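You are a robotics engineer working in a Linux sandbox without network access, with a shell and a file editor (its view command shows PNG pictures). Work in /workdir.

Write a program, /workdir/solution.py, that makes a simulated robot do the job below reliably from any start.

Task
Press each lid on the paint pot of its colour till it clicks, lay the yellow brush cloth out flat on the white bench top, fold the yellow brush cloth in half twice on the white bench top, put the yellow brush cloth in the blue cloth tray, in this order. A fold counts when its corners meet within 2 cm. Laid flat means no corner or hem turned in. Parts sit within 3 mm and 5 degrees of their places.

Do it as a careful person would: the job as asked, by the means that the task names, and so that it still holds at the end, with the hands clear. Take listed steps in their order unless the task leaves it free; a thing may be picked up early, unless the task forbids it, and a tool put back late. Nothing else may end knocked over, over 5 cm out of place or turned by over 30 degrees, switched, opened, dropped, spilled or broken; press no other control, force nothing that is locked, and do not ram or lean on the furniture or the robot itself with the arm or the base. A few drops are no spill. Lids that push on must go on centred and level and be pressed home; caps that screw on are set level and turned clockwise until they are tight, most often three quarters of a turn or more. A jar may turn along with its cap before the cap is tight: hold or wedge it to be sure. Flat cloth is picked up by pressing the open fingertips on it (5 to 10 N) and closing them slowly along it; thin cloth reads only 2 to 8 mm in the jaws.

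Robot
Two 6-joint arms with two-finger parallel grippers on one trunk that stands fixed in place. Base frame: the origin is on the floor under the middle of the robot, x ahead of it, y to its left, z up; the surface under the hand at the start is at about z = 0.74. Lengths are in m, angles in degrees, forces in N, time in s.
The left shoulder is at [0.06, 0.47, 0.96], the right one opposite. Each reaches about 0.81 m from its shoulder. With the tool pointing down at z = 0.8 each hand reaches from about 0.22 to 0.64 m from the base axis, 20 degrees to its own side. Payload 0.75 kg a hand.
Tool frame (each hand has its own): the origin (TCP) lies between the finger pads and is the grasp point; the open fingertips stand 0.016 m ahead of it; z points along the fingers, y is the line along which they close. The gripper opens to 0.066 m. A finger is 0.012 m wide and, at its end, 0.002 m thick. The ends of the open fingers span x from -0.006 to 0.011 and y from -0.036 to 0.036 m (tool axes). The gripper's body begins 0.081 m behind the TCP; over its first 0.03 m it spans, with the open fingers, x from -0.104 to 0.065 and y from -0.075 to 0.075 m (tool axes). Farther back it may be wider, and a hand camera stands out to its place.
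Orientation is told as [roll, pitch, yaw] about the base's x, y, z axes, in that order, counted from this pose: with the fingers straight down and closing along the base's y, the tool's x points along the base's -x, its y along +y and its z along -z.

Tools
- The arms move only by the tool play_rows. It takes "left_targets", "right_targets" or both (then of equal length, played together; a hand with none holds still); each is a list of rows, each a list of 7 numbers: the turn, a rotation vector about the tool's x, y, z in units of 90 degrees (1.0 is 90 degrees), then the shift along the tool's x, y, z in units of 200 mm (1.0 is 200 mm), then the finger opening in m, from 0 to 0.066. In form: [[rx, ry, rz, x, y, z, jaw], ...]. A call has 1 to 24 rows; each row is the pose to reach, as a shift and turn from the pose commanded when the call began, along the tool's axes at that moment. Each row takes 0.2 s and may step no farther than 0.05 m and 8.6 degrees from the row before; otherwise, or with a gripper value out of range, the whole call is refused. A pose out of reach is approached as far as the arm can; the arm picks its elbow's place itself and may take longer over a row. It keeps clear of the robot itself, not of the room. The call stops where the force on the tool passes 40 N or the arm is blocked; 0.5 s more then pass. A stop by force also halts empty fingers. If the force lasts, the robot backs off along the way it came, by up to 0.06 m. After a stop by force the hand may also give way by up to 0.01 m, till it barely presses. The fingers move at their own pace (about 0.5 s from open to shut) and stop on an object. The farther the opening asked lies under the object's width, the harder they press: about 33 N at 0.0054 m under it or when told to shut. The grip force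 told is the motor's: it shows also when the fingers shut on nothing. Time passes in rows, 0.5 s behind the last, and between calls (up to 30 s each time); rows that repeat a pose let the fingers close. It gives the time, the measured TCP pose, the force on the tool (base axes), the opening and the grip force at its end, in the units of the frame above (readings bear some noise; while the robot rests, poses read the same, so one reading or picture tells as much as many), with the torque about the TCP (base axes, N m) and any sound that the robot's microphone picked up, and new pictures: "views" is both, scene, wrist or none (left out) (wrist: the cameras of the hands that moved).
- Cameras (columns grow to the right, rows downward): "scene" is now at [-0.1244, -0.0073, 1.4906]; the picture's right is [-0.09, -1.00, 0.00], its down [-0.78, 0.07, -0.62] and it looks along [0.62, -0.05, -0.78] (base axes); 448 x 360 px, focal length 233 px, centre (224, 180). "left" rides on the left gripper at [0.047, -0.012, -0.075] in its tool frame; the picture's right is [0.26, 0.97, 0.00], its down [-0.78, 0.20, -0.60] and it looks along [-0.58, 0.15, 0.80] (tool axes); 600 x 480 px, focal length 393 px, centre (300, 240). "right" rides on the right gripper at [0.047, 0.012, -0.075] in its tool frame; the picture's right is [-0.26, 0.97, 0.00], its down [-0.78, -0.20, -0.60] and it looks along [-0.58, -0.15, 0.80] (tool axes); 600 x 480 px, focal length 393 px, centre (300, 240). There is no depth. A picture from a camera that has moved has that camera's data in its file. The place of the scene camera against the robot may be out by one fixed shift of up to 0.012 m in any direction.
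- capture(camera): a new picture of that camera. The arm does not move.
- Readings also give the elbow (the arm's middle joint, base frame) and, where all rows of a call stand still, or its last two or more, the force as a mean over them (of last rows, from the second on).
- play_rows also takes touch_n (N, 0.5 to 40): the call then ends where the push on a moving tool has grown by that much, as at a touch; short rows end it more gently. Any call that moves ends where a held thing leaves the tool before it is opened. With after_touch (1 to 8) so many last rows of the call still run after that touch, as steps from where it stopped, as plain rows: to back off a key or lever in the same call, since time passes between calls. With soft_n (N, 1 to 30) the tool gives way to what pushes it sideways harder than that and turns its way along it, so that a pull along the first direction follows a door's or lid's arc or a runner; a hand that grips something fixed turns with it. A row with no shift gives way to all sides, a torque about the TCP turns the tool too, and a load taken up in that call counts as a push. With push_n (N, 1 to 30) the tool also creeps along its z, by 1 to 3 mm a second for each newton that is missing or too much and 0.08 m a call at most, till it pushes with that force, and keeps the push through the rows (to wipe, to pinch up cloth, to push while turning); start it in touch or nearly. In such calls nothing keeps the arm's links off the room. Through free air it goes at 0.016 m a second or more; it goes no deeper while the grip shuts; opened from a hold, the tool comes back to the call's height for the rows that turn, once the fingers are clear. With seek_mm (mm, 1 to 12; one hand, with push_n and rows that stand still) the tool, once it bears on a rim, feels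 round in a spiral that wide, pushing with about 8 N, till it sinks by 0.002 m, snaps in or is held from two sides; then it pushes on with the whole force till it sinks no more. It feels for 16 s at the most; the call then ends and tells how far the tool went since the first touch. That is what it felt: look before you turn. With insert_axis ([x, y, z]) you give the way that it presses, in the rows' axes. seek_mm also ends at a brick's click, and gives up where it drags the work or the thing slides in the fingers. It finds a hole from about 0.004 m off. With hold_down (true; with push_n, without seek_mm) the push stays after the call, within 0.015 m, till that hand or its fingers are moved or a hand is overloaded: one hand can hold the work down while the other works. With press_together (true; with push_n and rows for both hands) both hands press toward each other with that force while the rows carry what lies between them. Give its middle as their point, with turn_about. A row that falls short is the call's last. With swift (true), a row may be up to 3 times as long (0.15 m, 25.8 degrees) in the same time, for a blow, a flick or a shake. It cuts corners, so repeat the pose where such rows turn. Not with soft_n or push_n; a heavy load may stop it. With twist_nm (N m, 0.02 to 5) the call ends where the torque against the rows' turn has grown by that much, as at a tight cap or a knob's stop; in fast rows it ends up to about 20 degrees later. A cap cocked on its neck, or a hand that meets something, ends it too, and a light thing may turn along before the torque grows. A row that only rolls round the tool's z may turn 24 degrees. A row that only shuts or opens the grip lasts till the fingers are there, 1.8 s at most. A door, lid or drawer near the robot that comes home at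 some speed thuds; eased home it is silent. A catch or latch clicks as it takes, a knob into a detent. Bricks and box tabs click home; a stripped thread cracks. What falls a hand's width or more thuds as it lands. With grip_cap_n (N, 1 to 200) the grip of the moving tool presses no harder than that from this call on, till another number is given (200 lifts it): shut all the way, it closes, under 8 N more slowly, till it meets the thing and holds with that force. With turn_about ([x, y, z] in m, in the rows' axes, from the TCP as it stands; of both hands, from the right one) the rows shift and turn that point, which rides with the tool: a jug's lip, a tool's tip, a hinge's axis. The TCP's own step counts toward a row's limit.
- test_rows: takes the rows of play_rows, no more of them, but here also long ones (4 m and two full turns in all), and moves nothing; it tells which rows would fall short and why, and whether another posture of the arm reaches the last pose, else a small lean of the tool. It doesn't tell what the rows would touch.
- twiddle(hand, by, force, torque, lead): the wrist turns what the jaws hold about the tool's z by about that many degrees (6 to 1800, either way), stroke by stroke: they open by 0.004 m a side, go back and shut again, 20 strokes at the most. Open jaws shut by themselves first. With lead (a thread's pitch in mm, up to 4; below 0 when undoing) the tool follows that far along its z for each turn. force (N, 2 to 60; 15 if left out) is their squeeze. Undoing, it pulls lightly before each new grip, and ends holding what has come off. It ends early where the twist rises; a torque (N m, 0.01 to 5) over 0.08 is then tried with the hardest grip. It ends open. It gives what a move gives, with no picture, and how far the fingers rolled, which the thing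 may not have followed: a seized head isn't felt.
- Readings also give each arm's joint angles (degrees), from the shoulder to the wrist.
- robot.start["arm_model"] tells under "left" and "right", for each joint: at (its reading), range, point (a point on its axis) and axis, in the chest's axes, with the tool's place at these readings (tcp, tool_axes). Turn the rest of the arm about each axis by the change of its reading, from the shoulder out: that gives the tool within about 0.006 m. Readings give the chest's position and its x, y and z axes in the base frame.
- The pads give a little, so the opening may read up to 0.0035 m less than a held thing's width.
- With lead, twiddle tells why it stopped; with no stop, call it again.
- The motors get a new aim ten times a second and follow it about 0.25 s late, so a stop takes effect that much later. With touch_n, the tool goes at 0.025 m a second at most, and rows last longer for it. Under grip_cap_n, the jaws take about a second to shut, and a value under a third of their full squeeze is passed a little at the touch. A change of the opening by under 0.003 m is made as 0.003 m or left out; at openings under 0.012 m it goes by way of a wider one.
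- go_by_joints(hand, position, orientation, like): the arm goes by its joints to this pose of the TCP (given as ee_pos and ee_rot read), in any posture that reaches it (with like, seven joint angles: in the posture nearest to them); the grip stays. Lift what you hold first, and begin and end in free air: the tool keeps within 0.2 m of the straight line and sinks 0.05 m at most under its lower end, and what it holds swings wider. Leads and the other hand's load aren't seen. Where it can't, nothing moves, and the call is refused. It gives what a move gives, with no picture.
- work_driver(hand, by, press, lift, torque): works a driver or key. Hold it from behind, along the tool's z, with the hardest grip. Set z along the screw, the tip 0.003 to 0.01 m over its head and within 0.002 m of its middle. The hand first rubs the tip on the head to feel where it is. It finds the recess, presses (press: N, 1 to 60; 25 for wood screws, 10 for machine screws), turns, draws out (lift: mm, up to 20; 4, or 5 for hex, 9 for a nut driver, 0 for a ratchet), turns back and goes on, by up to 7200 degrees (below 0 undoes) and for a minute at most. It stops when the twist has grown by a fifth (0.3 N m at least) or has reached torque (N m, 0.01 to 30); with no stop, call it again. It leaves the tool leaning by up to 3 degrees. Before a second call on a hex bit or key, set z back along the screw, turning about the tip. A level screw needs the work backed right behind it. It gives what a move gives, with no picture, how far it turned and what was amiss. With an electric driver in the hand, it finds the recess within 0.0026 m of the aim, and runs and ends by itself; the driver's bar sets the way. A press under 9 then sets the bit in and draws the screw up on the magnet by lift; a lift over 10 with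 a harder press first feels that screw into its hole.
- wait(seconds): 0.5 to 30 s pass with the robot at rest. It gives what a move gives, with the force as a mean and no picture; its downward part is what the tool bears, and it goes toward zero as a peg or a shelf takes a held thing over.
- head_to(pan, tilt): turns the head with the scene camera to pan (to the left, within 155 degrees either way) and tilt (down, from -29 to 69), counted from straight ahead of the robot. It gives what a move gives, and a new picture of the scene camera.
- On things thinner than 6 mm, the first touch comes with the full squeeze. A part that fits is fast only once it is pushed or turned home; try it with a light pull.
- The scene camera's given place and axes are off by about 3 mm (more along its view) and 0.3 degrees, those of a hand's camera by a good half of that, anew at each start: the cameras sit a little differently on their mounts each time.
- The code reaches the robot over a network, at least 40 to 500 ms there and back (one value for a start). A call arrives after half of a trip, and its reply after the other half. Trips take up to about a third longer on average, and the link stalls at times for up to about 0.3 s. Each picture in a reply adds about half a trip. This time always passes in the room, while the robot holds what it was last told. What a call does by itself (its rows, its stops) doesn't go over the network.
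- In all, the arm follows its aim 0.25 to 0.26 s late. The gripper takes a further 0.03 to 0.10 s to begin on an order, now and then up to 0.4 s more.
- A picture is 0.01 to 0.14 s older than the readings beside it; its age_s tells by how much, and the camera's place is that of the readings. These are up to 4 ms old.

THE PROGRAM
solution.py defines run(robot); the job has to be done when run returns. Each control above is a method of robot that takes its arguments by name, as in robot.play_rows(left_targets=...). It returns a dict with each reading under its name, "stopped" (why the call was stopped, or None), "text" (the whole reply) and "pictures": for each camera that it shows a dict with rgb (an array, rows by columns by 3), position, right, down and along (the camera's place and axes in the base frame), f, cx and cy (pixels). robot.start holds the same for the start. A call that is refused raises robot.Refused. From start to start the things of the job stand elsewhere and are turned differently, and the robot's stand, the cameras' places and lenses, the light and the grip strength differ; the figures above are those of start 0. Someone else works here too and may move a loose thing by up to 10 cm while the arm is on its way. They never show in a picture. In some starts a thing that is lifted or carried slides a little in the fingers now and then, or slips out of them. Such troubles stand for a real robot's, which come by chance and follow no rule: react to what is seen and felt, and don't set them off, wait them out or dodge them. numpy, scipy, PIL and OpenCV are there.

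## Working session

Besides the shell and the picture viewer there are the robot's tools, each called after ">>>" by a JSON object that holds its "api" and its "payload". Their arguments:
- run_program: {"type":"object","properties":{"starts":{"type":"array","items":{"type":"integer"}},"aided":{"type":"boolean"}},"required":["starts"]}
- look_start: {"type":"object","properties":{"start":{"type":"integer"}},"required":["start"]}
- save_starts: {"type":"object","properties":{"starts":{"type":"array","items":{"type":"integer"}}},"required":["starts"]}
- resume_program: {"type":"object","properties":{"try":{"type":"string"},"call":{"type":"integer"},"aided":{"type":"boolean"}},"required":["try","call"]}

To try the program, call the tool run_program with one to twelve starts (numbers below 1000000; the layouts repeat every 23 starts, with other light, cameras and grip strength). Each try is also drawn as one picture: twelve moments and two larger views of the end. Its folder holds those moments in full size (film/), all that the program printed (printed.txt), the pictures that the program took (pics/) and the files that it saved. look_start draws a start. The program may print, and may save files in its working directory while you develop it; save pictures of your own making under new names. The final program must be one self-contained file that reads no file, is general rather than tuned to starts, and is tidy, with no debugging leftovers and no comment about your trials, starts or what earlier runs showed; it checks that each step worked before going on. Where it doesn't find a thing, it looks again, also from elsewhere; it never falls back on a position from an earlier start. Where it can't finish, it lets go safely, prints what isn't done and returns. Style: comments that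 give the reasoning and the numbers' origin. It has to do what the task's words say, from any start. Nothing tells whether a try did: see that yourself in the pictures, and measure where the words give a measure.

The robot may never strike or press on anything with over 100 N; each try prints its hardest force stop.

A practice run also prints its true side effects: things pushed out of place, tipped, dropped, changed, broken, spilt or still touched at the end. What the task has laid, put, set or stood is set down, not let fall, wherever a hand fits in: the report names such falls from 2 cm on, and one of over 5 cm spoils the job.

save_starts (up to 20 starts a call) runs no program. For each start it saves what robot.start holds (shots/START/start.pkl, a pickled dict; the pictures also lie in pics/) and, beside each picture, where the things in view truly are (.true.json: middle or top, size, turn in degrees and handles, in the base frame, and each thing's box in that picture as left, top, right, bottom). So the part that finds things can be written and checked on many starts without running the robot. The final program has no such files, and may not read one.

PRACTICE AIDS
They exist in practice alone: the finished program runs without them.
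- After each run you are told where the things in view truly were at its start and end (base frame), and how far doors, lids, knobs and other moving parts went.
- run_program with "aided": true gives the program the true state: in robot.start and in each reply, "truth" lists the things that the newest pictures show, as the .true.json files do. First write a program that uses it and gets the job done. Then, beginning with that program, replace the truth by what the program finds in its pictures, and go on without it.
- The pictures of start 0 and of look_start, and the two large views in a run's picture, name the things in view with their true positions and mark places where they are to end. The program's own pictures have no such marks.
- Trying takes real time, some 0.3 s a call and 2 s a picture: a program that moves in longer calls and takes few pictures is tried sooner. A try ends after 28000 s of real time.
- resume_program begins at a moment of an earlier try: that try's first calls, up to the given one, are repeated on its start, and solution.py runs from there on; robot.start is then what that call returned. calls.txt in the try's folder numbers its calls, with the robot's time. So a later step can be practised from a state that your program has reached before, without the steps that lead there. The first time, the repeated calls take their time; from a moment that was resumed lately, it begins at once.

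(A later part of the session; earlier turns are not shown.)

```bash
cd /workdir; cat src/80_fold.py; cat src/55_hold.py
```

```text
# ---------------------------------------------------------------- folding, and into the tray

FOLD_EDGE = 0.29   # x of the first fold: both hands reach the packet there
PIN = 0.052
EDGE_FORCE = 12.0
BACK_LEAN = 0.0
SHORT_OF = 0.005
SWEEP = 0.0
F_ANGLE = 45
INSET = 0.016


def take_edge(rig, edges, thickness):
    """At each of {arm: (point of an edge, way into the cloth)} one fingertip pins the cloth, and the other
    comes down outside it and shoves the edge up against the first. That takes all layers, and a known length."""
    holds = {}
    for arm, (point, inward) in edges.items():
        position, axes = grip_along(arm, point + (PIN - OPEN / 2) * inward, inward)
        holds[arm] = position + thickness / 2 * UP, turn(thickness / OPEN * np.cross(inward, UP)) @ axes
    pinch(rig, holds, EDGE_FORCE, toward={arm: inward for arm, (_, inward) in edges.items()})
    still_held(*edges)


def between(arm, first, second, share):
    """The axes this share of the way from those of one pose to those of another."""
    numbers = (1 - share) * arm.as_numbers(*first, 0, 0) + share * arm.as_numbers(*second, 0, 0)
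    return turn(numbers[3:6]) @ turn(numbers[6] * UP) @ FINGERS_DOWN


def carry_over(rig, ends, path):
    """Lead the hands to {arm: (point on the bench, axes)} by a path of (share of the way, height)."""
    ways = {}
    for arm, (point, axes) in ends.items():
        start, end = arm.aimed, (on_bench(point, axes), axes)
        ways[arm] = [Way(at_height(start[0] + share * (end[0] - start[0]), end[0][2] + height),
                         between(arm, start, end, min(1, 1.25 * share))) for share, height in path]
    rig.move(ways, speed=0.08)
    still_held(*ends)


def let_fall_open(rig, way):
    """Let go of a carried edge; its curl lies on top, so it springs open."""
    ways = {}
    for arm in rig.arms:
        position, axes = arm.aimed
        ways[arm] = [Way(jaw=0.024), Way(position + 0.008 * UP + SWEEP / 2 * way),
                     Way(position + 0.02 * UP + SWEEP * way), Way(position - 0.06 * axes[:, 2] + SWEEP * way, jaw=0.04)]
    rig.move(ways, speed=0.06)


def far_corners(rig):
    """The corners that still lie on the bench, seen from the hands that hold the others."""
    rig.wait()
    mask, _ = cloth_plan([rig.look(arm) for arm in rig.arms])
    outline = Outline(mask & (PLAN.everywhere()[..., 0] > rig.left.position[0] + 0.05))
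    return {arm: Corner(outline, unit(AHEAD + arm.sign * LEFT)).point for arm in rig.arms}


def fold_across(rig, outline, lane):
    """The first fold, which halves the long sides. Returns the new outline."""
    along = unit(outline.corner(-1, 1) - outline.corner(-1, -1))
    take_edge(rig, {arm: (outline.corner(-1, arm.sign) - arm.sign * INSET * along, np.cross(along, UP))
                    for arm in rig.arms}, 0.002)
    # Lifting the hem this high draws the far one in to where the packet is to end.
    stance = abreast(rig, norm(rig.left.aimed[0] - rig.right.aimed[0]), 10)
    lead(rig, *(([x, lane, BENCH_Z + height], stance)
                for x, height in ((0.29, 0.08), (0.27, 0.215), (FOLD_EDGE + 0.03, 0.16))), speed=0.08)
    corners = far_corners(rig)
    along = unit(corners[rig.left] - corners[rig.right])
    way = np.cross(along, UP)
    lean = turn(np.radians(BACK_LEAN) * along + np.radians(bearing(way)) * UP)
    carry_over(rig, {arm: (corners[arm] - arm.sign * INSET * along - (PIN + SHORT_OF) * way, lean @ stance[arm][1])
                     for arm in rig.arms}, [(0.45, 0.125), (0.8, 0.07), (0.96, 0.03), (1, 0.012)])
    let_fall_open(rig, way)
    return look_at_cloth(rig, lane)


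def fold_along(rig, outline, room):
    """The second fold, from right to left. Returns the new outline."""
    edges, ends = {}, {}
    side = {sign: unit(outline.corner(1, sign) - outline.corner(-1, sign)) for sign in (1, -1)}
    for arm, end, angle in ((rig.left, -1, F_ANGLE), (rig.right, 1, 0)):
        places = []
        for sign in (-1, 1):
            across, lengthwise = sign * np.cross(side[sign], UP), -end * side[sign]
            inward = np.cos(np.radians(angle)) * across + np.sin(np.radians(angle)) * lengthwise
            inset = INSET * (lengthwise if angle < 30 else across if angle > 60 else 0)
            places.append((outline.corner(end, sign) + inset, inward, across))
        edges[arm] = places[0][:2]
        point, inward, across = places[1]
        outward = arm.outward(point)
        yaw = outward + wrap(bearing(inward) + 90 - outward, 180)
        ends[arm] = point + PIN * inward + SHORT_OF * across, tool_axes(yaw)
    take_edge(rig, edges, 0.004)
    carry_over(rig, ends, [(0.15, 0.045), (0.35, 0.08), (0.55, 0.095), (0.75, 0.08), (0.92, 0.045), (1, 0.016)])
    let_fall_open(rig, outline.across)
    return look_at_cloth(rig, room.lane)


def towing(way, lean):
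    """Axes for drawing a fold along `way`: closing along it, the fingers leaning back to the cloth."""
    return tool_axes(bearing(way) + 90, lean, bearing(-way))


def put_in_tray(rig, outline, room):
    """Take the packet by its last fold and tow it over the rim. All layers are held there and trail
    behind, so they stay as they lie."""
    arm, tray = rig.right, Tray(rig)
    room.tray = tray
    way = -outline.across
    fold = outline.chord(outline.points.mean(0), way, 0.04)[1]
    # One fingertip comes down 15 mm outside the fold and shoves it up against the other, which stands still.
    # The lean of 6 degrees lets the one stand on the bench and the other on the packet.
    pinch(rig, {arm: (fold - 0.01 * way + 0.004 * UP, towing(way, 6))}, opening=0.05, toward={arm: -way})
    still_held(arm)
    # A smooth curve that ends along the tray's short sides, with the packet in its middle.
    start, end = at_height(arm.aimed[0], 0), at_height(tray.middle + 0.05 * tray.rightward, 0)
    span = norm(end - start)
    points = [start, start + 0.3 * span * way, end - 0.45 * span * tray.rightward, end]
    ways = []
    for t in np.linspace(0, 1, 11)[1:]:
        place = np.array([(1 - t) ** 3, 3 * t * (1 - t) ** 2, 3 * t * t * (1 - t), t ** 3]) @ points
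        course = np.array([(1 - t) ** 2, 2 * t * (1 - t), t * t]) @ np.diff(points, axis=0)
        height = np.interp(norm(end - place), [0, 0.06], [TRAY_FLOOR + 0.014, TRAY_RIM + 0.035])
        ways.append(Way(at_height(place, height), towing(course, 30)))
    rig.move({arm: ways}, speed=0.06)
    still_held(arm)
    lift_off(rig, arm)
    room.tray = Tray(rig)
    packet = Outline(cloth_plan(room.tray.pictures, TRAY_FLOOR + 0.006)[0])
    if room.tray.inside(packet.border).min() < 0 or abs(packet.share / outline.share - 1) > 0.2:
        raise Setback("the cloth doesn't lie folded in the tray")


# ---------------------------------------------------------------- handling cloth

OVER_ALL = 0.83   # fingertips at this height clear the pots and the heaped cloth


def facing(arm, point, lean=0.0, aside=0.0):
    """Tool axes with fingers and camera turned outward, toward `point`."""
    way = arm.outward(point) + aside
    return tool_axes(way, lean, way)


def side_on(arm, inward):
    """Closing along x, so that the jaws lie in the plane of a cloth that hangs between the hands,
    with the fingers leaning toward the other hand."""
    return tool_axes(-90 * arm.sign, inward, -90 * arm.sign)


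def on_bench(point, axes):
    """Fingertip position at which the lowest edge of the leaning fingertips touches `point`."""
    edge = np.interp(-axes[2, 0], [-0.1, 0.1], [-0.006, 0.011])
    return at_height(point, BENCH_Z + 0.001) - edge * axes[:, 0]


def grips(arm, point, yaws, leans=(0, 5, 10, -10, 15, -15, 20, -20, 25, 30, 35, 40, 45)):
    """The poses for pinching at `point`, the most upright first. The hand leans only about
    its closing line, so that both fingertips touch."""
    for lean, yaw in itertools.product(leans, yaws):
        axes = tool_axes(yaw, lean, yaw)
        if arm.can(on_bench(point, axes), axes):
            yield on_bench(point, axes), axes


def first(poses):
    for pose in poses:
        return pose
    raise Setback("the cloth is out of reach")


def grip_along(arm, point, closing, **options):
    """The pose that closes along this direction at `point`, with the camera looking outward."""
    outward = arm.outward(point)
    yaw = outward + wrap(bearing(closing) + 90 - outward, 180)
    return first(pose for off in (0, 6, -6, 12, -12, 20, -20) for pose in grips(arm, point, [yaw + off], **options))


def holding(arm, least=0.00015):
    """Shut on nothing the jaws read 0, on a mere edge some tenths of a mm, on a layer 1 to 2 mm."""
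    return arm.jaw == 0 and arm.width > least


def still_held(*arms):
    if not all(map(holding, arms)):
        raise Setback("the cloth isn't in the fingers")


def hover(rig, holds, jaw):
    """Bring the fingertips just over the poses {arm: (position, axes)}."""
    rig.move({arm: [Way(at_height(arm.aimed[0], max(arm.aimed[0][2], OVER_ALL))),
                    Way(at_height(position, OVER_ALL), axes, jaw), Way(position + 0.02 * UP)]
              for arm, (position, axes) in holds.items()})
    rig.settle(*holds, within=0.0015)


def pinch(rig, holds, force=7.0, opening=OPEN, toward=None):
    """Press the open fingertips on the cloth and shut them slowly, pressing 2 N harder as the cloth
    gathers. It is too stiff to buckle over less than about 5 cm, so the jaws open wide. With `toward`
    ({arm: direction}) the hands follow their jaws, so that the finger on that side stands still."""
    hover(rig, holds, opening)
    rig.move({arm: [Way(position), Way(push=-force * UP)] for arm, (position, _) in holds.items()}, speed=0.04)
    slide = {arm: opening / 2 * unit(at_height(axes[:, 1], 0)) * np.sign(axes[:, 1] @ toward[arm]) if toward else 0
             for arm, (_, axes) in holds.items()}
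    count = int(round(opening / 0.006))
    # The arm follows its aim one row later than the jaws do.
    rig.move({arm: [Way(position + min(1, (k + 1) / count) * slide[arm], jaw=opening * (1 - k / count),
                        push=-(force + 2 * k / count) * UP) for k in range(count + 1)]
              for arm, (position, _) in holds.items()})
    rig.move({arm: [Way(push=0 * UP), Way(position + slide[arm] + 0.015 * UP)]
              for arm, (position, _) in holds.items()}, speed=0.05)


def stroke(arm, choices):
    """Poses along the first of these strokes (from, to) that a hand can make. It leans only where
    it must, for a leaning hand's camera comes as low as the pots."""
    for start, end in choices:
        paths = [[next(grips(arm, point, [yaw]), None) for point in np.linspace(start, end, 4)]
                 for yaw in arm.outward((start + end) / 2) + np.array([0, 30, -30, 60, -60])]
        paths = [path for path in paths if all(path)]
        if paths:
            return min(paths, key=lambda path: max(axes[2, 2] for _, axes in path))
    raise Setback("the cloth is out of reach")


def drag(rig, strokes, force=5.0):
    """Slide the cloth under shut fingertips, which grip it better than the bench does."""
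    hover(rig, {arm: path[0] for arm, path in strokes.items()}, 0.004)
    rig.move({arm: [Way(path[0][0]), Way(push=-force * UP), *(Way(*pose) for pose in path[1:]),
                    Way(push=0 * UP), Way(path[-1][0] + 0.02 * UP)] for arm, path in strokes.items()}, speed=0.06)


def abreast(rig, apart, inward=15.0):
    """A stance: for each hand its place from the middle between them, and its axes."""
    return {arm: (arm.sign * apart / 2 * LEFT, side_on(arm, inward)) for arm in rig.arms}


def turned(stance, rotation):
    return {arm: (rotation @ offset, rotation @ axes) for arm, (offset, axes) in stance.items()}


def lead(rig, *stations, **options):
    """Lead the hands through stations of (middle, stance)."""
    rig.move({arm: [Way(np.array(middle) + stance[arm][0], stance[arm][1]) for middle, stance in stations]
              for arm in stations[0][1]}, **options)


def lay(rig, stance, start, end, length, level=BENCH_Z):
    """Lower a cloth that hangs by `length`, so that it lands at `start` and trails behind the hands.
    Their path bulges (a superellipse of power 1.4), which draws the part that has landed taut."""
    start, end = at_height(start, level), at_height(end, level)
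    path = [(start + (end - start) * max(1 - share ** 1.4, 0) ** (1 / 1.4) + share * length * UP, stance)
            for share in (1 + 0.03 / length, 1, 0.95, 0.85, 0.7, 0.5, 0.3, 0.16)]
    lead(rig, path[0])
    rig.wait(1)
    still_held(*stance)
    lead(rig, *path[1:], speed=0.12)


def lift_off(rig, *arms, jaw=0.03):
    """Open, and draw the fingers back along their own length."""
    rig.move({arm: [Way(jaw=jaw), Way(arm.aimed[0] - 0.05 * arm.aimed[1][:, 2])] for arm in arms}, speed=0.1)
    rig.move({arm: [Way(at_height(arm.aimed[0], max(arm.aimed[0][2], 0.88)), jaw=OPEN)] for arm in arms})


def put_down(rig, lane):
    """Lay whatever the hands hold in the lane, and take them away."""
    holders = [arm for arm in rig.arms if holding(arm)]
    with suppress(Setback):
        if len(holders) == 2:
            stance = abreast(rig, 0.2, 20)
            lead(rig, ([0.4, lane, 1.05], stance), ([0.48, lane, 0.8], stance))
        elif holders:
            arm = holders[0]
            park(rig, rig.other(arm))
            # Its tail lands first and stays clear of the heap, to be picked up by again.
            rig.rise(arm, 1.0)
            rig.swing(arm, [0.33, lane, 1.23], facing(arm, [0.33, lane]))
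            rig.go(arm, [0.52, lane + 0.02 * arm.sign, 0.79], facing(arm, [0.52, lane], 10))
    with suppress(Setback):
        rig.open(*rig.arms)
    for arm in rig.arms * 2:   # one may be in the other's way at first
        with suppress(Setback):
            park(rig, arm)


def look_at_cloth(rig, lane):
    """Each hand's fingers hide a part that the other sees; the scene camera fills in the rest."""
    rig.move({arm: [Way(at_height(arm.aimed[0], max(arm.aimed[0][2], 0.9)), jaw=OPEN)] for arm in rig.arms})
    for arm in sorted(rig.arms, key=lambda arm: -arm.sign * (arm.aimed[0][1] - lane)):
        rig.swing(arm, [0.38, lane + arm.sign * 0.3, 1.04], side_on(arm, -10))
    rig.wait()
    mask, seen = cloth_plan([rig.look(arm) for arm in rig.arms])
    return Outline(mask | (cloth_plan([rig.look()])[0] & ~seen))
```

```bash
cd /workdir; cat src/00_head.py src/10_arm.py
```

```text
"""Lids on the paint pots; brush cloth spread, folded twice and put in its tray."""
import itertools
import re
from contextlib import suppress

import cv2
import numpy as np
from scipy import ndimage

BENCH_Z = 0.74    # height of the bench top, from the robot's description
TIP = 0.016       # the fingertips stand this far ahead of the TCP
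OPEN = 0.066      # widest opening of the jaws
UP = np.array([0.0, 0.0, 1.0])
FINGERS_DOWN = np.diag([-1.0, 1.0, -1.0])   # tool axes at roll = pitch = yaw = 0


class Setback(Exception):
    """An attempt at a step has failed; the message says why."""


# ---------------------------------------------------------------- geometry

def norm(v):
    return np.linalg.norm(v, axis=-1)


def unit(v):
    v = np.asarray(v, float)
    return v / np.maximum(norm(v), 1e-12)[..., None]


def turn(vector):
    """Rotation matrix of a rotation vector (radians)."""
    return cv2.Rodrigues(np.asarray(vector, float))[0]


def turn_vector(matrix):
    """Rotation vector of a matrix; unlike OpenCV's it is exact for tiny angles too."""
    skew = (matrix - matrix.T)[[2, 0, 1], [1, 2, 0]] / 2
    sine, cosine = norm(skew), (np.trace(matrix) - 1) / 2
    if cosine < -0.99:
        return cv2.Rodrigues(matrix)[0].ravel()
    return skew if sine < 1e-9 else skew * np.arctan2(sine, cosine) / sine


def heading(degrees):
    """Level unit vector at this angle from the base's x."""
    return np.array([np.cos(np.radians(degrees)), np.sin(np.radians(degrees)), 0.0])


def bearing(v):
    return float(np.degrees(np.arctan2(v[1], v[0])))


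def wrap(degrees, period=360):
    return (degrees + period / 2) % period - period / 2


def at_height(point, z):
    return np.array([point[0], point[1], z])


def tool_axes(yaw=0.0, tilt=0.0, toward=0.0):
    """Fingers down, closing across the bearing `yaw` (the way the hand's camera
    looks), then leaned by `tilt` so that they point out to the bearing `toward`."""
    return turn(np.radians(tilt) * heading(toward - 90)) @ turn(np.radians(yaw) * UP) @ FINGERS_DOWN


def lean_and_yaw(axes):
    """Split tool axes into the level rotation vector that leans the fingers, and the yaw."""
    across = np.cross(-UP, axes[:, 2])
    lean = unit(across) * np.arctan2(norm(across), -axes[2, 2])
    return lean, bearing(-(turn(-lean) @ axes)[:, 0])


def axes_from_reading(angles):
    roll, pitch, yaw = np.radians(angles)
    return turn([0, 0, yaw]) @ turn([0, pitch, 0]) @ turn([roll, 0, 0]) @ FINGERS_DOWN


def reading_from_axes(axes):
    m = axes @ FINGERS_DOWN
    return np.degrees([np.arctan2(m[2, 1], m[2, 2]), -np.arcsin(m[2, 0]), np.arctan2(m[1, 0], m[0, 0])])


def blur(image, sigma):
    return cv2.GaussianBlur(image, (0, 0), sigma)


def disc(radius):
    size = 2 * int(round(radius)) + 1
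    return cv2.getStructuringElement(cv2.MORPH_ELLIPSE, (size, size))


def grow(mask, radius):
    return cv2.dilate(mask.astype(np.uint8), disc(radius)) > 0


def shrink(mask, radius):
    return cv2.erode(mask.astype(np.uint8), disc(radius)) > 0


class Grid:
    """A plan of the bench: rows run along x, columns along y, `step` metres apart."""

    def __init__(self, x0, x1, y0, y1, step):
        self.origin, self.step = np.array([x0, y0]), step
        self.shape = (int((x1 - x0) / step), int((y1 - y0) / step))

    def cells(self, points):
        """(column, row) of points."""
        return ((np.asarray(points)[..., :2] - self.origin) / self.step)[..., ::-1]

    def points(self, cells, z=BENCH_Z):
        xy = np.asarray(cells, float)[..., ::-1] * self.step + self.origin
        return np.concatenate([xy, np.full(xy.shape[:-1] + (1,), z)], -1)

    def everywhere(self, z=BENCH_Z):
        return self.points(np.indices(self.shape)[::-1].transpose(1, 2, 0), z)

    def read(self, image, points, outside=0.0):
        cells = self.cells(points)
        return ndimage.map_coordinates(np.asarray(image, np.float32), [cells[..., 1], cells[..., 0]],
                                       order=1, cval=outside)


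def once(method):
    """Keep what a method without arguments returns."""
    def kept(self):
        known = self.__dict__.setdefault("known", {})
        if method not in known:
            known[method] = method(self)
        return known[method]
    return kept


class Picture:
    """A picture with its camera's place and axes (right, down, along) in the base frame."""

    def __init__(self, data, arm=None):
        self.rgb = np.asarray(data["rgb"])
        self.focal = data["f"]
        self.centre = np.array([data["cx"], data["cy"]]) - 0.5
        self.told = (np.array(data["position"], float), np.array([data["right"], data["down"], data["along"]]).T)
        self.position, self.axes = self.told
        self.arm = arm
        if arm is not None:
            self.joints, self.width = arm.q.copy(), arm.width
            self.correct(arm.error)

    def correct(self, error):
        """Move a hand camera from where it was read to where it is, given the arm's errors."""
        read_tcp, read_axes = self.arm.forward(self.joints)
        self.tip, self.tool = self.arm.true_pose(self.joints, error)
        self.position = self.tip + self.tool @ (read_axes.T @ (self.told[0] - read_tcp) + error[11:14] - TIP * UP)
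        self.axes = self.tool @ turn(error[14:17]) @ read_axes.T @ self.told[1]

    def pixels(self, points):
        local = (points - self.position) @ self.axes
        return local[..., :2] / np.maximum(local[..., 2:], 1e-3) * self.focal + self.centre

    def rays(self, pixels):
        flat = (np.asarray(pixels, float) - self.centre) / self.focal
        return np.concatenate([flat, np.ones(flat.shape[:-1] + (1,))], -1) @ self.axes.T

    def on_level(self, pixels, z=BENCH_Z):
        """Where the rays through these pixels meet the height z."""
        rays = self.rays(pixels)
        return self.position + rays * (z - self.position[2]) / np.minimum(rays[..., 2:], -1e-3)

    def from_above(self, image, grid, z=BENCH_Z):
        """`image` (of this picture's size) as a plan of the level z; 0 where it shows nothing."""
        pixels = self.pixels(grid.everywhere(z)).astype(np.float32)
        return cv2.remap(np.asarray(image, np.float32), pixels.clip(-9, 9999), None, cv2.INTER_LINEAR)

    @once
    def smooth(self):
        return blur(self.rgb.astype(np.float32), 0.7)

    @once
    def hidden(self):
        """1 where the hand's own fingers are in the way."""
        return np.zeros(self.rgb.shape[:2], np.float32) if self.arm is None else self.arm.fingers.astype(np.float32)

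    @once
    def balanced(self):
        """Colours as shares of the bench's white, which takes out exposure and colour cast.
        The bench fills the brightest part of every picture that is used."""
        image = self.rgb.astype(np.float32)
        least = blur(image, 1.5).min(2)
        low, high = np.percentile(least, [80, 97])
        return image / image[(least >= low) & (least <= high)].mean(0).clip(1)

    def tinted(self):
        """Colours freed of the camera's cast alone; this also serves where no bench is in view."""
        if self.arm is None:
            return self.balanced()
        return self.rgb.astype(np.float32) / self.arm.white


# ---------------------------------------------------------------- the arms

JOINTS = [0, 1, 3, 4, 5, 6]   # of the seven that are listed, the third doesn't move
UPPER_ARM, FOREARM, HAND = 0.306, 0.3, 0.2   # lengths from arm_model; the hand's is wrist to TCP
# Corners of the gripper's body from the fingertips, in tool axes, as described.
BODY = np.array([[x, y, -0.081 - TIP] for x in (-0.104, 0.065) for y in (-0.075, 0.075)])
# The hand as balls (x, y, z from the fingertips in tool axes, radius), taken from pictures of it:
# fingers, their rail, the camera, the box opposite, and the wrist.
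BALLS = np.array([[0, 0, -0.035, 0.028], [0.003, 0, -0.07, 0.04], [0, -0.055, -0.105, 0.028], [0, 0.055, -0.105, 0.028],
                  [0.052, 0, -0.1, 0.018], [-0.085, 0, -0.135, 0.033], [-0.01, 0, -0.13, 0.04], [0, 0, -0.18, 0.035],
                  [0, 0, -0.225, 0.04]])
ROBOT_FRONT, ROBOT_FRONT_TOP = 0.185, 0.94   # test_rows keeps those corners ahead of this x, up to this z
# How the soft joints answer, measured as command minus reading on the resting arm:
STIFFNESS = np.array([43.0, 265.0, 227.0, 10.0, 37.0, 10.4])   # N m per radian
FRICTION = np.radians([0.24, 0.65, 0.44, 0.0, 0.08, 0.3])      # lag behind the last movement
SAG = np.radians([0.0, 2.36, 1.7, 0.0, 6.0, 0.0])              # per metre of the hand's lever
# Spread of the errors in the readings: six joint zeros, shift (3) and lean (2) of the
# arm's foot, shift (3) and turn (3) of the camera on its mount. They follow the
# description: tool 2 to 6 degrees and some mm off, cameras about 2 mm and 0.2 degrees.
ERROR_SPREAD = np.r_[np.radians([1.5, 0.7, 0.9, 4, 3, 4]), 0.005, 0.005, 0.003, np.radians([0.3, 0.3]),
                     [0.0015] * 3, np.radians([0.2] * 3)]


def balls(position, axes):
    return position + BALLS[:, :3] @ axes.T


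def gap(first, second):
    """The room between two hands at these poses."""
    return (norm(balls(*first)[:, None] - balls(*second)) - BALLS[:, 3] - BALLS[:, 3:]).min()


class Arm:
    """One arm's kinematics and state. Joint vectors are motor readings in radians;
    poses are true ones, of the point between the fingertips, unless they come from forward()."""

    def __init__(self, side, start):
        model, chest = start["arm_model"][side], np.array(start["chest position"])
        self.side = side
        self.sign = 1 if side == "left" else -1
        self.at = np.radians(model["at"])[JOINTS]
        self.limits = np.radians(model["range"])[JOINTS]
        self.joint_axes = unit(np.array(model["axis"])[JOINTS])
        self.joint_points = np.array(model["point"])[JOINTS] + chest
        self.tcp = np.array(model["tcp"]) + chest
        self.tool = turn(turn_vector(np.array(model["tool_axes"]).T @ FINGERS_DOWN)) @ FINGERS_DOWN
        self.shoulder = self.joint_points[1]
        self.error = np.zeros(len(ERROR_SPREAD))
        self.read(start)
        self.aim = self.q.copy()             # joints that the arm is meant to stand at
        self.command = self.forward(self.q)  # the pose that the next rows count from
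        self.jaw = OPEN                      # opening asked for
        self.push = np.zeros(3)              # force that the tool is meant to press with
        self.white = self.fingers = None     # its camera's white, and the pixels of the open fingers

    def chain(self, q):
        """Each joint's axis and point, and the tool's pose, at joint angles q."""
        rotation, shift, axes, points = np.eye(3), np.zeros(3), [], []
        for axis, point, angle in zip(self.joint_axes, self.joint_points, q - self.at):
            axes.append(rotation @ axis)
            points.append(rotation @ point + shift)
            step = turn(axes[-1] * angle)
            rotation, shift = step @ rotation, step @ (shift - points[-1]) + points[-1]
        return np.array(axes), np.array(points), rotation @ self.tcp + shift, rotation @ self.tool

    def forward(self, q):
        return self.chain(q)[2:]

    def inverse(self, position, axes, q):
        """Joints near q that give this pose (Newton's method), or None."""
        for _ in range(25):
            joint_axes, points, tcp, tool = self.chain(q)
            miss = np.r_[position - tcp, turn_vector(axes @ tool.T)]
            if norm(miss) < 1e-5:
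                return q
            jacobian = np.hstack([np.cross(joint_axes, tcp - points), joint_axes]).T
            step = np.linalg.solve(jacobian.T @ jacobian + 1e-7 * np.eye(6), jacobian.T @ miss)
            q = q + step * min(1.0, 0.6 / max(abs(step)))
        return None

    def true_pose(self, q, error=None):
        error = self.error if error is None else error
        position, axes = self.forward(q + error[:6])
        lean = turn([error[9], error[10], 0])
        return self.shoulder + error[6:9] + lean @ (position + TIP * axes[:, 2] - self.shoulder), lean @ axes

    def joints_for(self, position, axes, near=None):
        """Readings at which the tool truly has this pose, or None if it is out of reach."""
        lean = turn([self.error[9], self.error[10], 0])
        position = self.shoulder + lean.T @ (position - self.shoulder - self.error[6:9])
        axes = lean.T @ axes
        position = position - TIP * axes[:, 2]
        wrist = position - HAND * axes[:, 2] - self.shoulder
        if norm(wrist) > UPPER_ARM + FOREARM - 0.004:
            return None
        if near is None:
            way = self.sign * bearing(wrist)
            near = np.radians([-way, 20, 80, 0, 70, wrap(self.sign * bearing(axes[:, 1]) - self.sign * 90 - way)])
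        q = self.inverse(position, axes, near + self.error[:6])
        if q is None:
            return None
        q = q - self.error[:6]
        room = np.radians(2)   # left for the sag and friction allowances
        return q if np.all((q > self.limits[:, 0] + room) & (q < self.limits[:, 1] - room)) else None

    def reaches(self, position, fingers):
        """Whether the tips can be at `position` with the fingers along these directions, short of a
        straight elbow, with the upper arm within 77 degrees of upright (its stop is at 81) and the
        wrist bent by less than 115 (its stop is at 126)."""
        wrist = position - (HAND + TIP) * fingers - self.shoulder - self.error[6:9]
        span = norm(wrist)
        bend = np.arccos(np.clip((UPPER_ARM ** 2 + span ** 2 - FOREARM ** 2) / (2 * UPPER_ARM * span), -1, 1))
        slope = np.arctan2(norm(wrist[..., :2]), wrist[..., 2])
        along = (unit(wrist[..., :2]) * fingers[..., :2]).sum(-1) * np.sin(slope + bend) + fingers[..., 2] * np.cos(slope + bend)
        return (span < 0.595) & (slope - bend < np.radians(77)) & (along > np.cos(np.radians(115)))

    def can(self, position, axes):
        """Whether the hand can take this pose, with its body clear of the robot's own, the wrist's
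        roll short of its stops, and the wrist bent: rows can't lead through a straight one."""
        body = position + BODY @ axes.T
        clear = np.all((body[:, 0] > ROBOT_FRONT) | (body[:, 2] > ROBOT_FRONT_TOP))
        rolled = abs(wrap(lean_and_yaw(axes)[1] - self.outward(position)))
        if not (clear and rolled < 150 and self.reaches(position, axes[:, 2])):
            return False
        q = self.joints_for(position, axes)
        return q is not None and q[4] > np.radians(14)

    def leaned_to_reach(self, position, axes):
        """`axes` leaned outward by the least that brings `position` within reach, or None."""
        pivot, fingers = heading(self.outward(position) - 90), axes[:, 2]
        angles = np.radians(np.arange(0, 90, 0.5))[:, None]
        leaned = (fingers * np.cos(angles) + np.cross(pivot, fingers) * np.sin(angles)
                  + pivot * (pivot @ fingers) * (1 - np.cos(angles)))
        fine = self.reaches(position, leaned)
        return turn(pivot * angles[fine.argmax()]) @ axes if fine.any() else None

    def command_for(self, q, moving=0.0, push=np.zeros(3)):
        """The pose to ask for so that the soft joints end up at q, pressing with `push`."""
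        axes, points, tcp, tool = self.chain(q)
        weight = np.cross(tcp - 0.14 * tool[:, 2] - points, -UP)
        pressing = np.cross(tcp + TIP * tool[:, 2] - points, push)
        return self.forward(q - SAG * (axes * weight).sum(1) + FRICTION * moving
                            + (axes * pressing).sum(1) / STIFFNESS)

    def as_numbers(self, position, axes, jaw, push, before=None):
        """Position (3), lean (3), yaw, jaw and push (3) in one vector that can be interpolated.
        The yaw is kept within half a turn of the arm's own bearing, as the wrist's roll is."""
        numbers = np.zeros(11) if before is None else before.copy()
        for part, value in ((slice(0, 3), position), (7, jaw), (slice(8, 11), push)):
            if value is not None:
                numbers[part] = value
        if axes is not None:
            numbers[3:6], yaw = lean_and_yaw(axes)
            numbers[6] = np.radians(self.outward(numbers) + wrap(yaw - self.outward(numbers)))
        return numbers

    def read(self, reply):
        key = self.side + "_"
        # The pose is told more finely than the joints are.
        told = np.radians(reply[key + "joint angles"])[JOINTS]
        fine = self.inverse(np.array(reply[key + "ee_pos"]), axes_from_reading(reply[key + "ee_rot"]), told)
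        self.q = fine if fine is not None and max(abs(fine - told)) < 0.05 else told
        self.width = reply[key + "width"]
        self.force = np.array(reply.get(key + "mean force", reply[key + "force"]))

    @property
    def position(self):
        return self.true_pose(self.q)[0]

    @property
    def axes(self):
        return self.true_pose(self.q)[1]

    @property
    def aimed(self):
        return self.true_pose(self.aim)

    def outward(self, point):
        """Bearing of a point as seen from the shoulder."""
        return bearing(np.asarray(point)[:2] - self.shoulder[:2])


class Way:
    """A waypoint; what is left out stays as it was."""

    def __init__(self, position=None, axes=None, jaw=None, push=None):
        self.position, self.axes, self.jaw, self.push = position, axes, jaw, push


class Rig:
    """The robot, moved and read in true base coordinates."""

    def __init__(self, robot):
        self.robot = robot
        self.left, self.right = self.arms = [Arm(side, robot.start) for side in ("left", "right")]
        self.reply = robot.start
        self.heard = ""

    def other(self, arm):
        return self.right if arm is self.left else self.left

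    def take(self, reply):
        self.reply = reply
        self.heard += str(reply.get("heard", ""))
        for arm in self.arms:
            arm.read(reply)
        return reply

    def wait(self, seconds=0.5):
        self.take(self.robot.wait(seconds=seconds))

    def look(self, arm=None):
        """A picture from this arm's camera, or from the scene camera."""
        name = arm.side if arm else "scene"
        return Picture(self.robot.capture(camera=name)["pictures"][name], arm)

    def swing(self, arm, position, axes):
        """Go by the joints, through free air. This also tells exactly what is commanded."""
        position = np.asarray(position, float)
        axes = arm.leaned_to_reach(position, axes)
        q = None if axes is None else arm.joints_for(position, axes)
        if q is None:
            raise Setback("a pose is out of reach")
        self.swing_to(arm, q, 2)

    def keep_apart(self, paths):
        """The robot lets its hands run into each other, so their paths ({arm: joints}) are checked here."""
        steps = max(map(len, paths.values()))
        poses = [[arm.aimed] + [arm.true_pose(q) for q in paths[arm]] if arm in paths else [arm.aimed] * (steps + 1)
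                 for arm in self.arms]
        gaps = [gap(*pair) for pair in zip(*poses)]
        if min(gaps) < min(0.004, gaps[0] - 0.002):
            raise Setback("the hands would touch each other")

    def swing_to(self, arm, q, halvings):
        self.keep_apart({arm: np.linspace(arm.aim, q, 20)})
        command = arm.command_for(q)
        like = np.zeros(7)
        like[JOINTS] = np.degrees(q)
        try:
            self.take(self.robot.go_by_joints(hand=arm.side, position=command[0].tolist(),
                                              orientation=reading_from_axes(command[1]).tolist(), like=like.tolist()))
        except self.robot.Refused as refusal:
            if not halvings:
                raise Setback(str(refusal)) from refusal
            # A wide arc is refused for straying from the straight line; its halves stray less.
            self.swing_to(arm, (arm.aim + q) / 2, halvings - 1)
            self.swing_to(arm, q, halvings - 1)
        arm.aim, arm.command, arm.push = q, command, np.zeros(3)

    def move(self, ways, speed=0.15, **options):
        """Lead one or both arms ({arm: [Way, ...]}) along straight lines, in step with each
        other; a hand leans outward where it must to reach."""
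        rows = {arm: [] for arm in ways}
        joints = {arm: arm.aim for arm in ways}
        moving = {arm: np.zeros(6) for arm in ways}
        state = {arm: arm.as_numbers(*arm.aimed, arm.jaw, arm.push) for arm in ways}
        for leg in zip(*ways.values()):
            goal = {arm: arm.as_numbers(way.position, way.axes, way.jaw, way.push, state[arm])
                    for arm, way in zip(ways, leg)}
            change = np.abs([goal[arm] - state[arm] for arm in ways])
            # A row lasts 0.2 s. It turns by 6 degrees and adds 3 N at most; in slow moves the
            # jaws go 6 mm a row.
            count = int(np.ceil(max(norm(change[:, :3]).max() / (0.2 * speed), norm(change[:, 3:7]).max() / 0.105,
                                    change[:, 7].max() / 0.006 * (speed < 0.1), change[:, 8:].max() / 3, 0.5)))
            for arm in ways:
                for now in np.linspace(state[arm], goal[arm], count + 1)[1:]:
                    axes = arm.leaned_to_reach(now[:3], turn(now[3:6]) @ turn(now[6] * UP) @ FINGERS_DOWN)
                    q = None if axes is None else arm.joints_for(now[:3], axes, joints[arm])
                    if q is None:
                        raise Setback("a pose is out of reach")
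                    # Friction turns round within about 0.15 degrees of a joint's movement.
                    moving[arm] = np.clip(moving[arm] + (q - joints[arm]) / np.radians(0.15), -1, 1)
                    joints[arm] = q
                    rows[arm].append((arm.command_for(q, moving[arm], now[8:]), now[7], q, now[8:]))
            state = goal
        self.keep_apart({arm: [row[2] for row in played] for arm, played in rows.items()})
        # Let the arm catch up, then drop the friction allowance, or it would creep on.
        for arm, played in rows.items():
            _, jaw, q, push = played[-1]
            played += [played[-1], (arm.command_for(q, 0.0, push), jaw, q, push)]
        self.play(rows, **options)

    def play(self, rows, **options):
        """Play rows of (commanded pose, jaw, aimed joints, push), 24 to a call."""
        while any(rows.values()):
            rows = self.within_limits(rows, 3 if options.get("swift") else 1)
            targets = {}
            for arm, played in rows.items():
                origin, frame = arm.command
                targets[arm.side + "_targets"] = [
                    [*(turn_vector(frame.T @ axes) / (np.pi / 2)).tolist(),
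                     *(frame.T @ (position - origin) / 0.2).tolist(), float(np.clip(jaw, 0, OPEN))]
                    for (position, axes), jaw, _, _ in played[:24]]
            reply = self.take(self.robot.play_rows(**targets, **options))
            # A call also ends when the fingers lose touch with something. That is no reason to
            # stay there; what they hold is told by their opening afterwards.
            lost = re.search(r"row (\d+).*left the tool", reply["stopped"] or "")
            done = int(lost[1]) if lost else 24
            for arm, played in rows.items():
                arm.command, arm.jaw, arm.aim, arm.push = played[:done][-1]
                if reply["stopped"]:
                    arm.command = arm.forward(arm.q)
            if not lost and (reply["stopped"] or "out of reach" in reply["text"]):
                for arm in rows:
                    arm.aim, arm.command, arm.push = arm.q.copy(), arm.forward(arm.q), np.zeros(3)
                raise Setback(reply["stopped"] or "an arm couldn't follow its path")
            rows = {arm: played[min(done, len(played) - bool(lost)):] for arm, played in rows.items()}

    @staticmethod
    def within_limits(rows, factor):
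        """Split rows that would step farther than the 0.05 m and 8.6 degrees allowed."""
        out = {arm: [] for arm in rows}
        before = {arm: arm.command for arm in rows}
        for step in zip(*rows.values()):
            change = {arm: (row[0][0] - before[arm][0], turn_vector(before[arm][1].T @ row[0][1]))
                      for arm, row in zip(rows, step)}
            count = int(max(max(norm(shift) / 0.049, np.degrees(norm(twist)) / 8.4)
                            for shift, twist in change.values()) / factor) + 1
            for arm, row in zip(rows, step):
                (position, axes), (shift, twist) = before[arm], change[arm]
                out[arm] += [((position + shift * k / count, axes @ turn(twist * k / count)), *row[1:])
                             for k in range(1, count + 1)]
                before[arm] = row[0]
        return out

    def go(self, arm, position=None, axes=None, jaw=None, push=None, **options):
        self.move({arm: [Way(position, axes, jaw, push)]}, **options)

    def open(self, *arms):
        """Open the jaws where they are, whatever the pose."""
        self.play({arm: [(arm.command, OPEN, arm.aim, np.zeros(3))] * 3 for arm in arms})

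    def shift(self, arm, vector, **options):
        self.go(arm, arm.aimed[0] + np.asarray(vector), **options)

    def rise(self, arm, height, **options):
        if arm.aimed[0][2] < height - 0.001:
            self.go(arm, at_height(arm.aimed[0], height), **options)

    def travel(self, arm, position, axes, height, jaw=None, speed=0.15):
        """Up to `height` at least, across, and down to `position`."""
        start = arm.aimed[0]
        self.move({arm: [Way(at_height(start, max(height, start[2]))),
                                Way(at_height(position, max(height, position[2])), axes, jaw), Way(position)]}, speed)

    def settle(self, *arms, within=0.001):
        """Nudge joints that friction has left short of their aim."""
        for _ in range(3):
            if all(norm(arm.position - arm.aimed[0]) < within for arm in arms):
                return
            rows = {}
            for arm in arms:
                moving = np.clip((arm.aim - arm.q) / np.radians(0.12), -1.15, 1.15)
                rows[arm] = [(arm.command_for(arm.aim, share * moving), arm.jaw, arm.aim, np.zeros(3))
                             for share in (1, 1, 1, 0)]
            self.play(rows)
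```

```bash
cd /workdir; cat src/50_see.py src/52_outline.py src/57_room.py
```

```text
# ---------------------------------------------------------------- seeing the cloth and the room for it

PLAN = Grid(0.16, 0.86, -0.8, 0.6, 0.002)
CLOTH_LEVEL = BENCH_Z + 0.002


def is_wood(colours):
    """Blue lies 0.11 to 0.27 under red and green on the board and 0.03 at most on the bench;
    unlike on a green lid, red is about as strong as green."""
    red, green, blue = colours.transpose(2, 0, 1)
    return (np.minimum(red, green) - blue > 0.065 * (red + 0.03)) & (red > 0.9 * green)


def is_blue(colours):
    """Blue leads red by 0.25 of its own strength or more on the tray, and by 0.05 at most on the bench."""
    return colours[..., 2] - colours[..., 0] > 0.17 * (colours.max(-1) + 0.08)


def largest(mask):
    labels, count = ndimage.label(mask)
    return labels == 1 + np.bincount(labels.ravel())[1:].argmax() if count else mask


def cloth_pixels(picture):
    """Where a picture shows cloth, and where the black robot hides what is behind.
    Red's lead over blue is 0.3 to 0.75 of it on the cloth, and about 0.2 on wood. Green lies
    0.66 to 1 of the way from blue to red on the cloth, 0.6 on wood and 0.5 on cork."""
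    red, green, blue = blur(picture.tinted(), 1.0).transpose(2, 0, 1)
    hue = (green - blue) / np.maximum(red - blue, 0.01)
    cloth = (red - blue > 0.28 * (red + 0.05)) & (hue > 0.63) & (hue < 1.2) & (picture.hidden() < 0.5)
    cloth = shrink(grow(shrink(cloth, 1), 3), 2)
    dark = np.maximum(np.maximum(red, green), blue) < 0.2
    return cloth, (picture.hidden() > 0.5) | (grow(shrink(dark, 3), 6) & ~cloth)


def cloth_plan(pictures, level=CLOTH_LEVEL):
    """On the plan: where all the pictures that see a place show cloth, and what they see."""
    cloth, seen = np.ones(PLAN.shape, bool), np.zeros(PLAN.shape, bool)
    for picture in pictures:
        yellow, hidden = cloth_pixels(picture)
        shows = picture.from_above(~hidden, PLAN, level) > 0.99
        cloth &= ~shows | (picture.from_above(yellow, PLAN, level) > 0.5)
        seen |= shows
    return cloth & seen, seen


def spots(mask):
    return PLAN.points(np.argwhere(mask)[:, ::-1])


def way_in(points, tip):
    return unit(points[norm(points - tip) < 0.05].mean(0) - tip)


def tip_of(points, direction):
    """The end of these points in a direction, and the way from there into the cloth."""
    reach = points @ direction
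    tip = points[(reach > reach.max() - 0.002) & (norm(points - points[reach.argmax()]) < 0.02)].mean(0)
    return tip, way_in(points, tip)


def box_in(pictures, test, level, within):
    """Corners of the rectangle round the largest patch, between these two y, whose colour passes
    `test` in any of the pictures (glare may bleach it in the others); None if there is none."""
    places = PLAN.everywhere(level)
    mask = np.zeros(PLAN.shape, bool)
    for picture in pictures:
        cloth, hidden = cloth_pixels(picture)
        passes = test(blur(picture.balanced(), 1.0)) & ~hidden & ~grow(cloth, 4)
        mask |= (picture.from_above(passes, PLAN, level) > 0.5) & (unit(places - picture.position)[..., 2] < -0.45)
    mask &= (places[..., 1] > within[0]) & (places[..., 1] < within[1])
    patch = largest(grow(shrink(mask, 3), 3))   # drops fringes and thin paint marks
    if patch.sum() * PLAN.step ** 2 < 0.005:
        return None
    return PLAN.points(cv2.boxPoints(cv2.minAreaRect(np.argwhere(patch)[:, ::-1].astype(np.float32))))


def has_size(corners, size, tolerance):
    return corners is not None and max(abs(np.sort(norm(np.diff(corners[:3], axis=0))) - size)) < tolerance


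LONG, SHORT = 0.415, 0.294   # the cloth's sides, measured in pictures of it lying flat
AHEAD, LEFT = heading(0), heading(90)


class Corner:
    """A corner of the outline, from lines fitted to the two edges that meet in it."""

    def __init__(self, outline, outward):
        self.point = tip_of(outline.points, outward)[0] + 0.002 * outward
        self.clean = False
        away = outline.border - self.point
        near = (norm(away) > 0.012) & (norm(away) < 0.06)
        normals, offsets, rough = [], [], 0.0
        for side in (1, -1):
            points = outline.border[near & (side * np.cross(outward, away)[:, 2] > 0), :2]
            if len(points) < 8:
                return
            normal = np.linalg.svd(points - points.mean(0))[2][1]
            normals.append(normal * np.sign(normal @ outward[:2]))
            offsets.append((points @ normals[-1]).mean() + PLAN.step / 2)
            rough = max(rough, (points @ normal).std())
        meeting = at_height(np.linalg.lstsq(normals, offsets, rcond=0.1)[0], BENCH_Z)
        # A flat corner is square within 10 degrees, its edges are straight within 2 mm, and they meet
        # within 9 mm of its tip; one that is turned in misses one of these by far.
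        square = abs(normals[0] @ normals[1]) < np.sin(np.radians(16))
        self.clean = square and rough < 0.0028 and norm(meeting - self.point) < 0.012
        if self.clean:
            self.point = (self.point + meeting) / 2


class Outline:
    """The cloth as it lies, from above."""

    def __init__(self, mask):
        self.mask = ndimage.binary_fill_holes(largest(mask))
        self.points = spots(self.mask)
        if len(self.points) < 500:
            raise Setback("the cloth isn't seen")
        self.depth = ndimage.distance_transform_edt(self.mask)[self.mask] * PLAN.step   # of each point
        self.border = self.points[self.depth < 1.2 * PLAN.step]
        self.share = len(self.points) * PLAN.step ** 2 / (LONG * SHORT)   # of the cloth's whole area
        box = cv2.boxPoints(cv2.minAreaRect(self.points[:, :2].astype(np.float32)))
        self.yaw = wrap(bearing(box[1] - box[0]), 90)
        self.ahead, self.across = heading(self.yaw), heading(self.yaw + 90)
        self.size = np.array([np.ptp(self.points @ way) for way in (self.ahead, self.across)]) + PLAN.step
        # Keys are (end, side): near -1 or far 1, right -1 or left 1.
        self.corners = {(end, side): Corner(self, unit(end * self.ahead + side * self.across))
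                        for end in (-1, 1) for side in (1, -1)}

    def corner(self, end, side):
        return self.corners[end, side].point

    def widest(self):
        return self.points[self.depth.argmax()]

    def tips(self):
        """Its pointed places, sharpest first, each with the way into the cloth. Round a free
        corner a quarter of a circle is cloth, round the end of a fold a third or more."""
        circle = disc(0.024 / PLAN.step).astype(np.float32)
        share = np.where(self.mask, cv2.filter2D(self.mask.astype(np.float32), -1, circle / circle.sum()), 1)
        sharp = (share == ndimage.minimum_filter(share, 25)) & (share < 0.36)
        return [(tip, way_in(self.points, tip)) for tip in spots(sharp)[share[sharp].argsort()]]

    def chord(self, through, along, width=0.02):
        """The two ends of the cloth on a line, averaged over a band this wide."""
        offsets = self.points - through
        aside, ends = offsets @ np.cross(UP, along), []
        for line in np.arange(-width / 2, width / 2, 0.004) + 0.002:
            reach = offsets[abs(aside - line) < 0.002] @ along
            if len(reach):
                ends.append([reach.min(), reach.max()])
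        if not ends:
            raise Setback("the cloth is out of shape")
        return through + np.outer(np.mean(ends, axis=0), along)

    def clean_end(self, end):
        """Whether the near or far end is a whole short side with both its corners."""
        length = norm(self.corner(end, 1) - self.corner(end, -1))
        return self.corners[end, 1].clean and self.corners[end, -1].clean and abs(length - SHORT) < 0.022

    def is_flat(self):
        """A hem that is turned in by a finger's width already costs 4 % of the area."""
        whole = all(norm(self.corner(1, side) - self.corner(-1, side)) > LONG - 0.014 for side in (1, -1))
        return whole and self.clean_end(1) and self.clean_end(-1) and self.share > 0.97


# ---------------------------------------------------------------- room on the bench
# The cloth is spread in a lane between the board and the tray that is hardly wider than itself.
# What stands in that lane is slid aside, and put back at the end.

PITCH, STRIP_END = 0.06, 0.03   # from pot to pot, and from an end pot's middle to the strip's end
BOARD_LEVEL, BOARD_LENGTH = 0.749, 0.26
TRAY_FLOOR, TRAY_RIM, TRAY_SIZE = 0.744, 0.764, np.array([0.23, 0.29])
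LANE_WIDTH = SHORT + 0.04


def uncover_pots(rig):
    """Find lids and pots, after dragging the heaped cloth off the strip if it lies on it.
    Returns them, and the pictures."""
    for drags_left in (3, 2, 1, 0):
        pictures = survey(rig)
        lids, pots = lids_and_pots(pictures)
        with suppress(Setback):
            outline = look_at_cloth(rig, -0.05)
            # A pot that doesn't show may be under the cloth, next to one that does.
            reach = 0.028 + PITCH * (len(pots) < len(COLOURS))
            if drags_left and any(norm((outline.points - pot.top)[:, :2]).min() < reach for pot in pots.values()):
                drag(rig, {rig.right: stroke(rig.right, [(outline.widest(), outline.widest() - 0.07 * LEFT)])})
                park(rig, rig.right)
                continue
        park(rig, rig.right)
        return lids, pots, pictures


def board_edge(rig, pictures):
    """The y of the board's right edge; if no board shows from anywhere, none is in the way."""
    for aside in (-0.06, 0.04, None):
        board = box_in(pictures, is_wood, BOARD_LEVEL, (-0.1, 0.55))
        if aside is None or board is not None and abs(np.ptp(board[:, 1]) - BOARD_LENGTH) < 0.04:
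            return np.inf if board is None else board[:, 1].min()
        pictures = pictures + survey(rig, aside)
        park(rig, rig.left)


class Tray:
    """The tray, as the right hand sees it from the front and from the left."""

    def __init__(self, rig):
        arm, self.pictures = rig.right, []
        for hand in rig.arms:
            park(rig, hand)
        corners = box_in([rig.look()], is_blue, TRAY_RIM, (-0.8, 0.0))
        for yaws in ((0, -90), (-45, 45), (60, -20)):
            middle = at_height(arm.aimed[0] + 0.12 * AHEAD if corners is None else corners.mean(0), 1.04)
            # The camera looks past the fingers at what lies 0.2 m ahead of them.
            self.pictures += look_from(rig, arm, [(middle - 0.19 * heading(yaw), tool_axes(yaw, -10, yaw)) for yaw in yaws])
            corners = box_in(self.pictures, is_blue, TRAY_RIM, (-0.8, 0.0))
            if has_size(corners, TRAY_SIZE, 0.03):
                break
        else:
            raise Setback("the tray isn't seen")
        self.middle, self.left_end = corners.mean(0), corners[:, 1].max()
        short = min(np.diff(corners[:3], axis=0), key=norm)
        self.rightward = unit(short) * -np.sign(short[1])   # along its short sides

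    def inside(self, points):
        """How far points lie inside the rim; below 0 outside."""
        offsets = (points - self.middle) @ np.array([self.rightward, np.cross(UP, self.rightward)]).T
        return (TRAY_SIZE / 2 - abs(offsets)).min(-1)

    def push(self, rig, distance):
        """Slide it to the right, or back, by its right wall; two spread fingertips keep it from turning."""
        arm, way = rig.right, np.sign(distance) * self.rightward
        wall = at_height(self.middle + TRAY_SIZE[0] / 2 * self.rightward, TRAY_FLOOR + 0.008)
        rig.travel(arm, wall - 0.03 * way, tool_axes(bearing(-self.rightward)), OVER_ALL, OPEN)
        end = wall + (abs(distance) - 0.01) * way   # the fingers' and the wall's thickness
        rig.move({arm: [Way(end), Way(end - 0.01 * way), Way(at_height(end - 0.01 * way, OVER_ALL))]}, speed=0.04)


class Room:
    """The lane, and what has been moved to make it."""

    def __init__(self, pots, board):
        self.pots, self.board = pots, board
        self.strip_shift = np.zeros(3)
        self.tray = self.tray_home = None

    @property
    def strip_end(self):
        return min(pot.top[1] for pot in self.pots.values()) - STRIP_END

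    @property
    def left(self):
        return min(self.board, self.strip_end)

    @property
    def lane(self):
        """The y of its middle: as near to the robot's own as leaves 3 cm beside the cloth."""
        right = -np.inf if self.tray is None else self.tray.left_end
        return max((self.left + right) / 2, min(self.left - SHORT / 2 - 0.03, -0.03))

    def is_clear(self, points):
        """Whether fingertips at these points stay off the strip and the tray's rim."""
        off_pots = all(norm((points - pot.top)[:, :2]).min() > 0.045 for pot in self.pots.values())
        return off_pots and abs(self.tray.inside(points)).min() > 0.015

    def slide_strip(self, rig, shift):
        """Lead it by a lid near its middle; lifting by 1 mm spares the board the arm's weight."""
        arm = rig.left
        colour, pot = sorted(self.pots.items(), key=lambda item: item[1].top[1])[-2]
        park(rig, rig.right)
        for _ in range(3):
            lid = measure_lid(rig, arm, colour, Round(LID, pot.top + LID_SINK * pot.axis, pot.axis))
            if lid and grip_lid(rig, arm, lid, np.eye(3), -90, self.pots.values(), 0.001) is not None:
                break
        else:
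            raise Setback("the strip of pots couldn't be moved")
        start = arm.position
        rig.shift(arm, shift, speed=0.05)
        moved = at_height(arm.position - start, 0) * holds_lid(arm)
        let_go(rig, arm)
        park(rig, arm)
        self.strip_shift += moved
        for pot in self.pots.values():
            pot.top = pot.top + moved

    def clear(self, rig):
        if self.board - 0.2 < self.strip_end < self.board - 0.02:
            # Along itself till it ends with the board, and 1 cm in from the board's far edge.
            self.slide_strip(rig, (self.board + 0.005 - self.strip_end) * LEFT - 0.01 * AHEAD)
        for pushes_left in (2, 1, 0):
            try:
                self.tray = Tray(rig)
            except Setback:
                if self.tray is None:
                    raise
                return   # the cloth lies over it
            self.tray_home = self.tray.middle if self.tray_home is None else self.tray_home
            lack = LANE_WIDTH - (self.left - self.tray.left_end)
            if lack < 0.012 or not pushes_left:
                return
            self.tray.push(rig, lack)

    def restore(self, rig):
        """Slide back what has come 3 cm or more off its place."""
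        if norm(self.strip_shift) > 0.03:   # 1 cm short, for it may have been about to tip off the board
            self.slide_strip(rig, 0.01 * unit(self.strip_shift) - self.strip_shift)
        for _ in range(2):
            off = 0.0 if self.tray is None else (self.tray.middle - self.tray_home) @ self.tray.rightward
            if off > 0.03:
                self.tray.push(rig, 0.005 - off)
                self.tray = Tray(rig)
```

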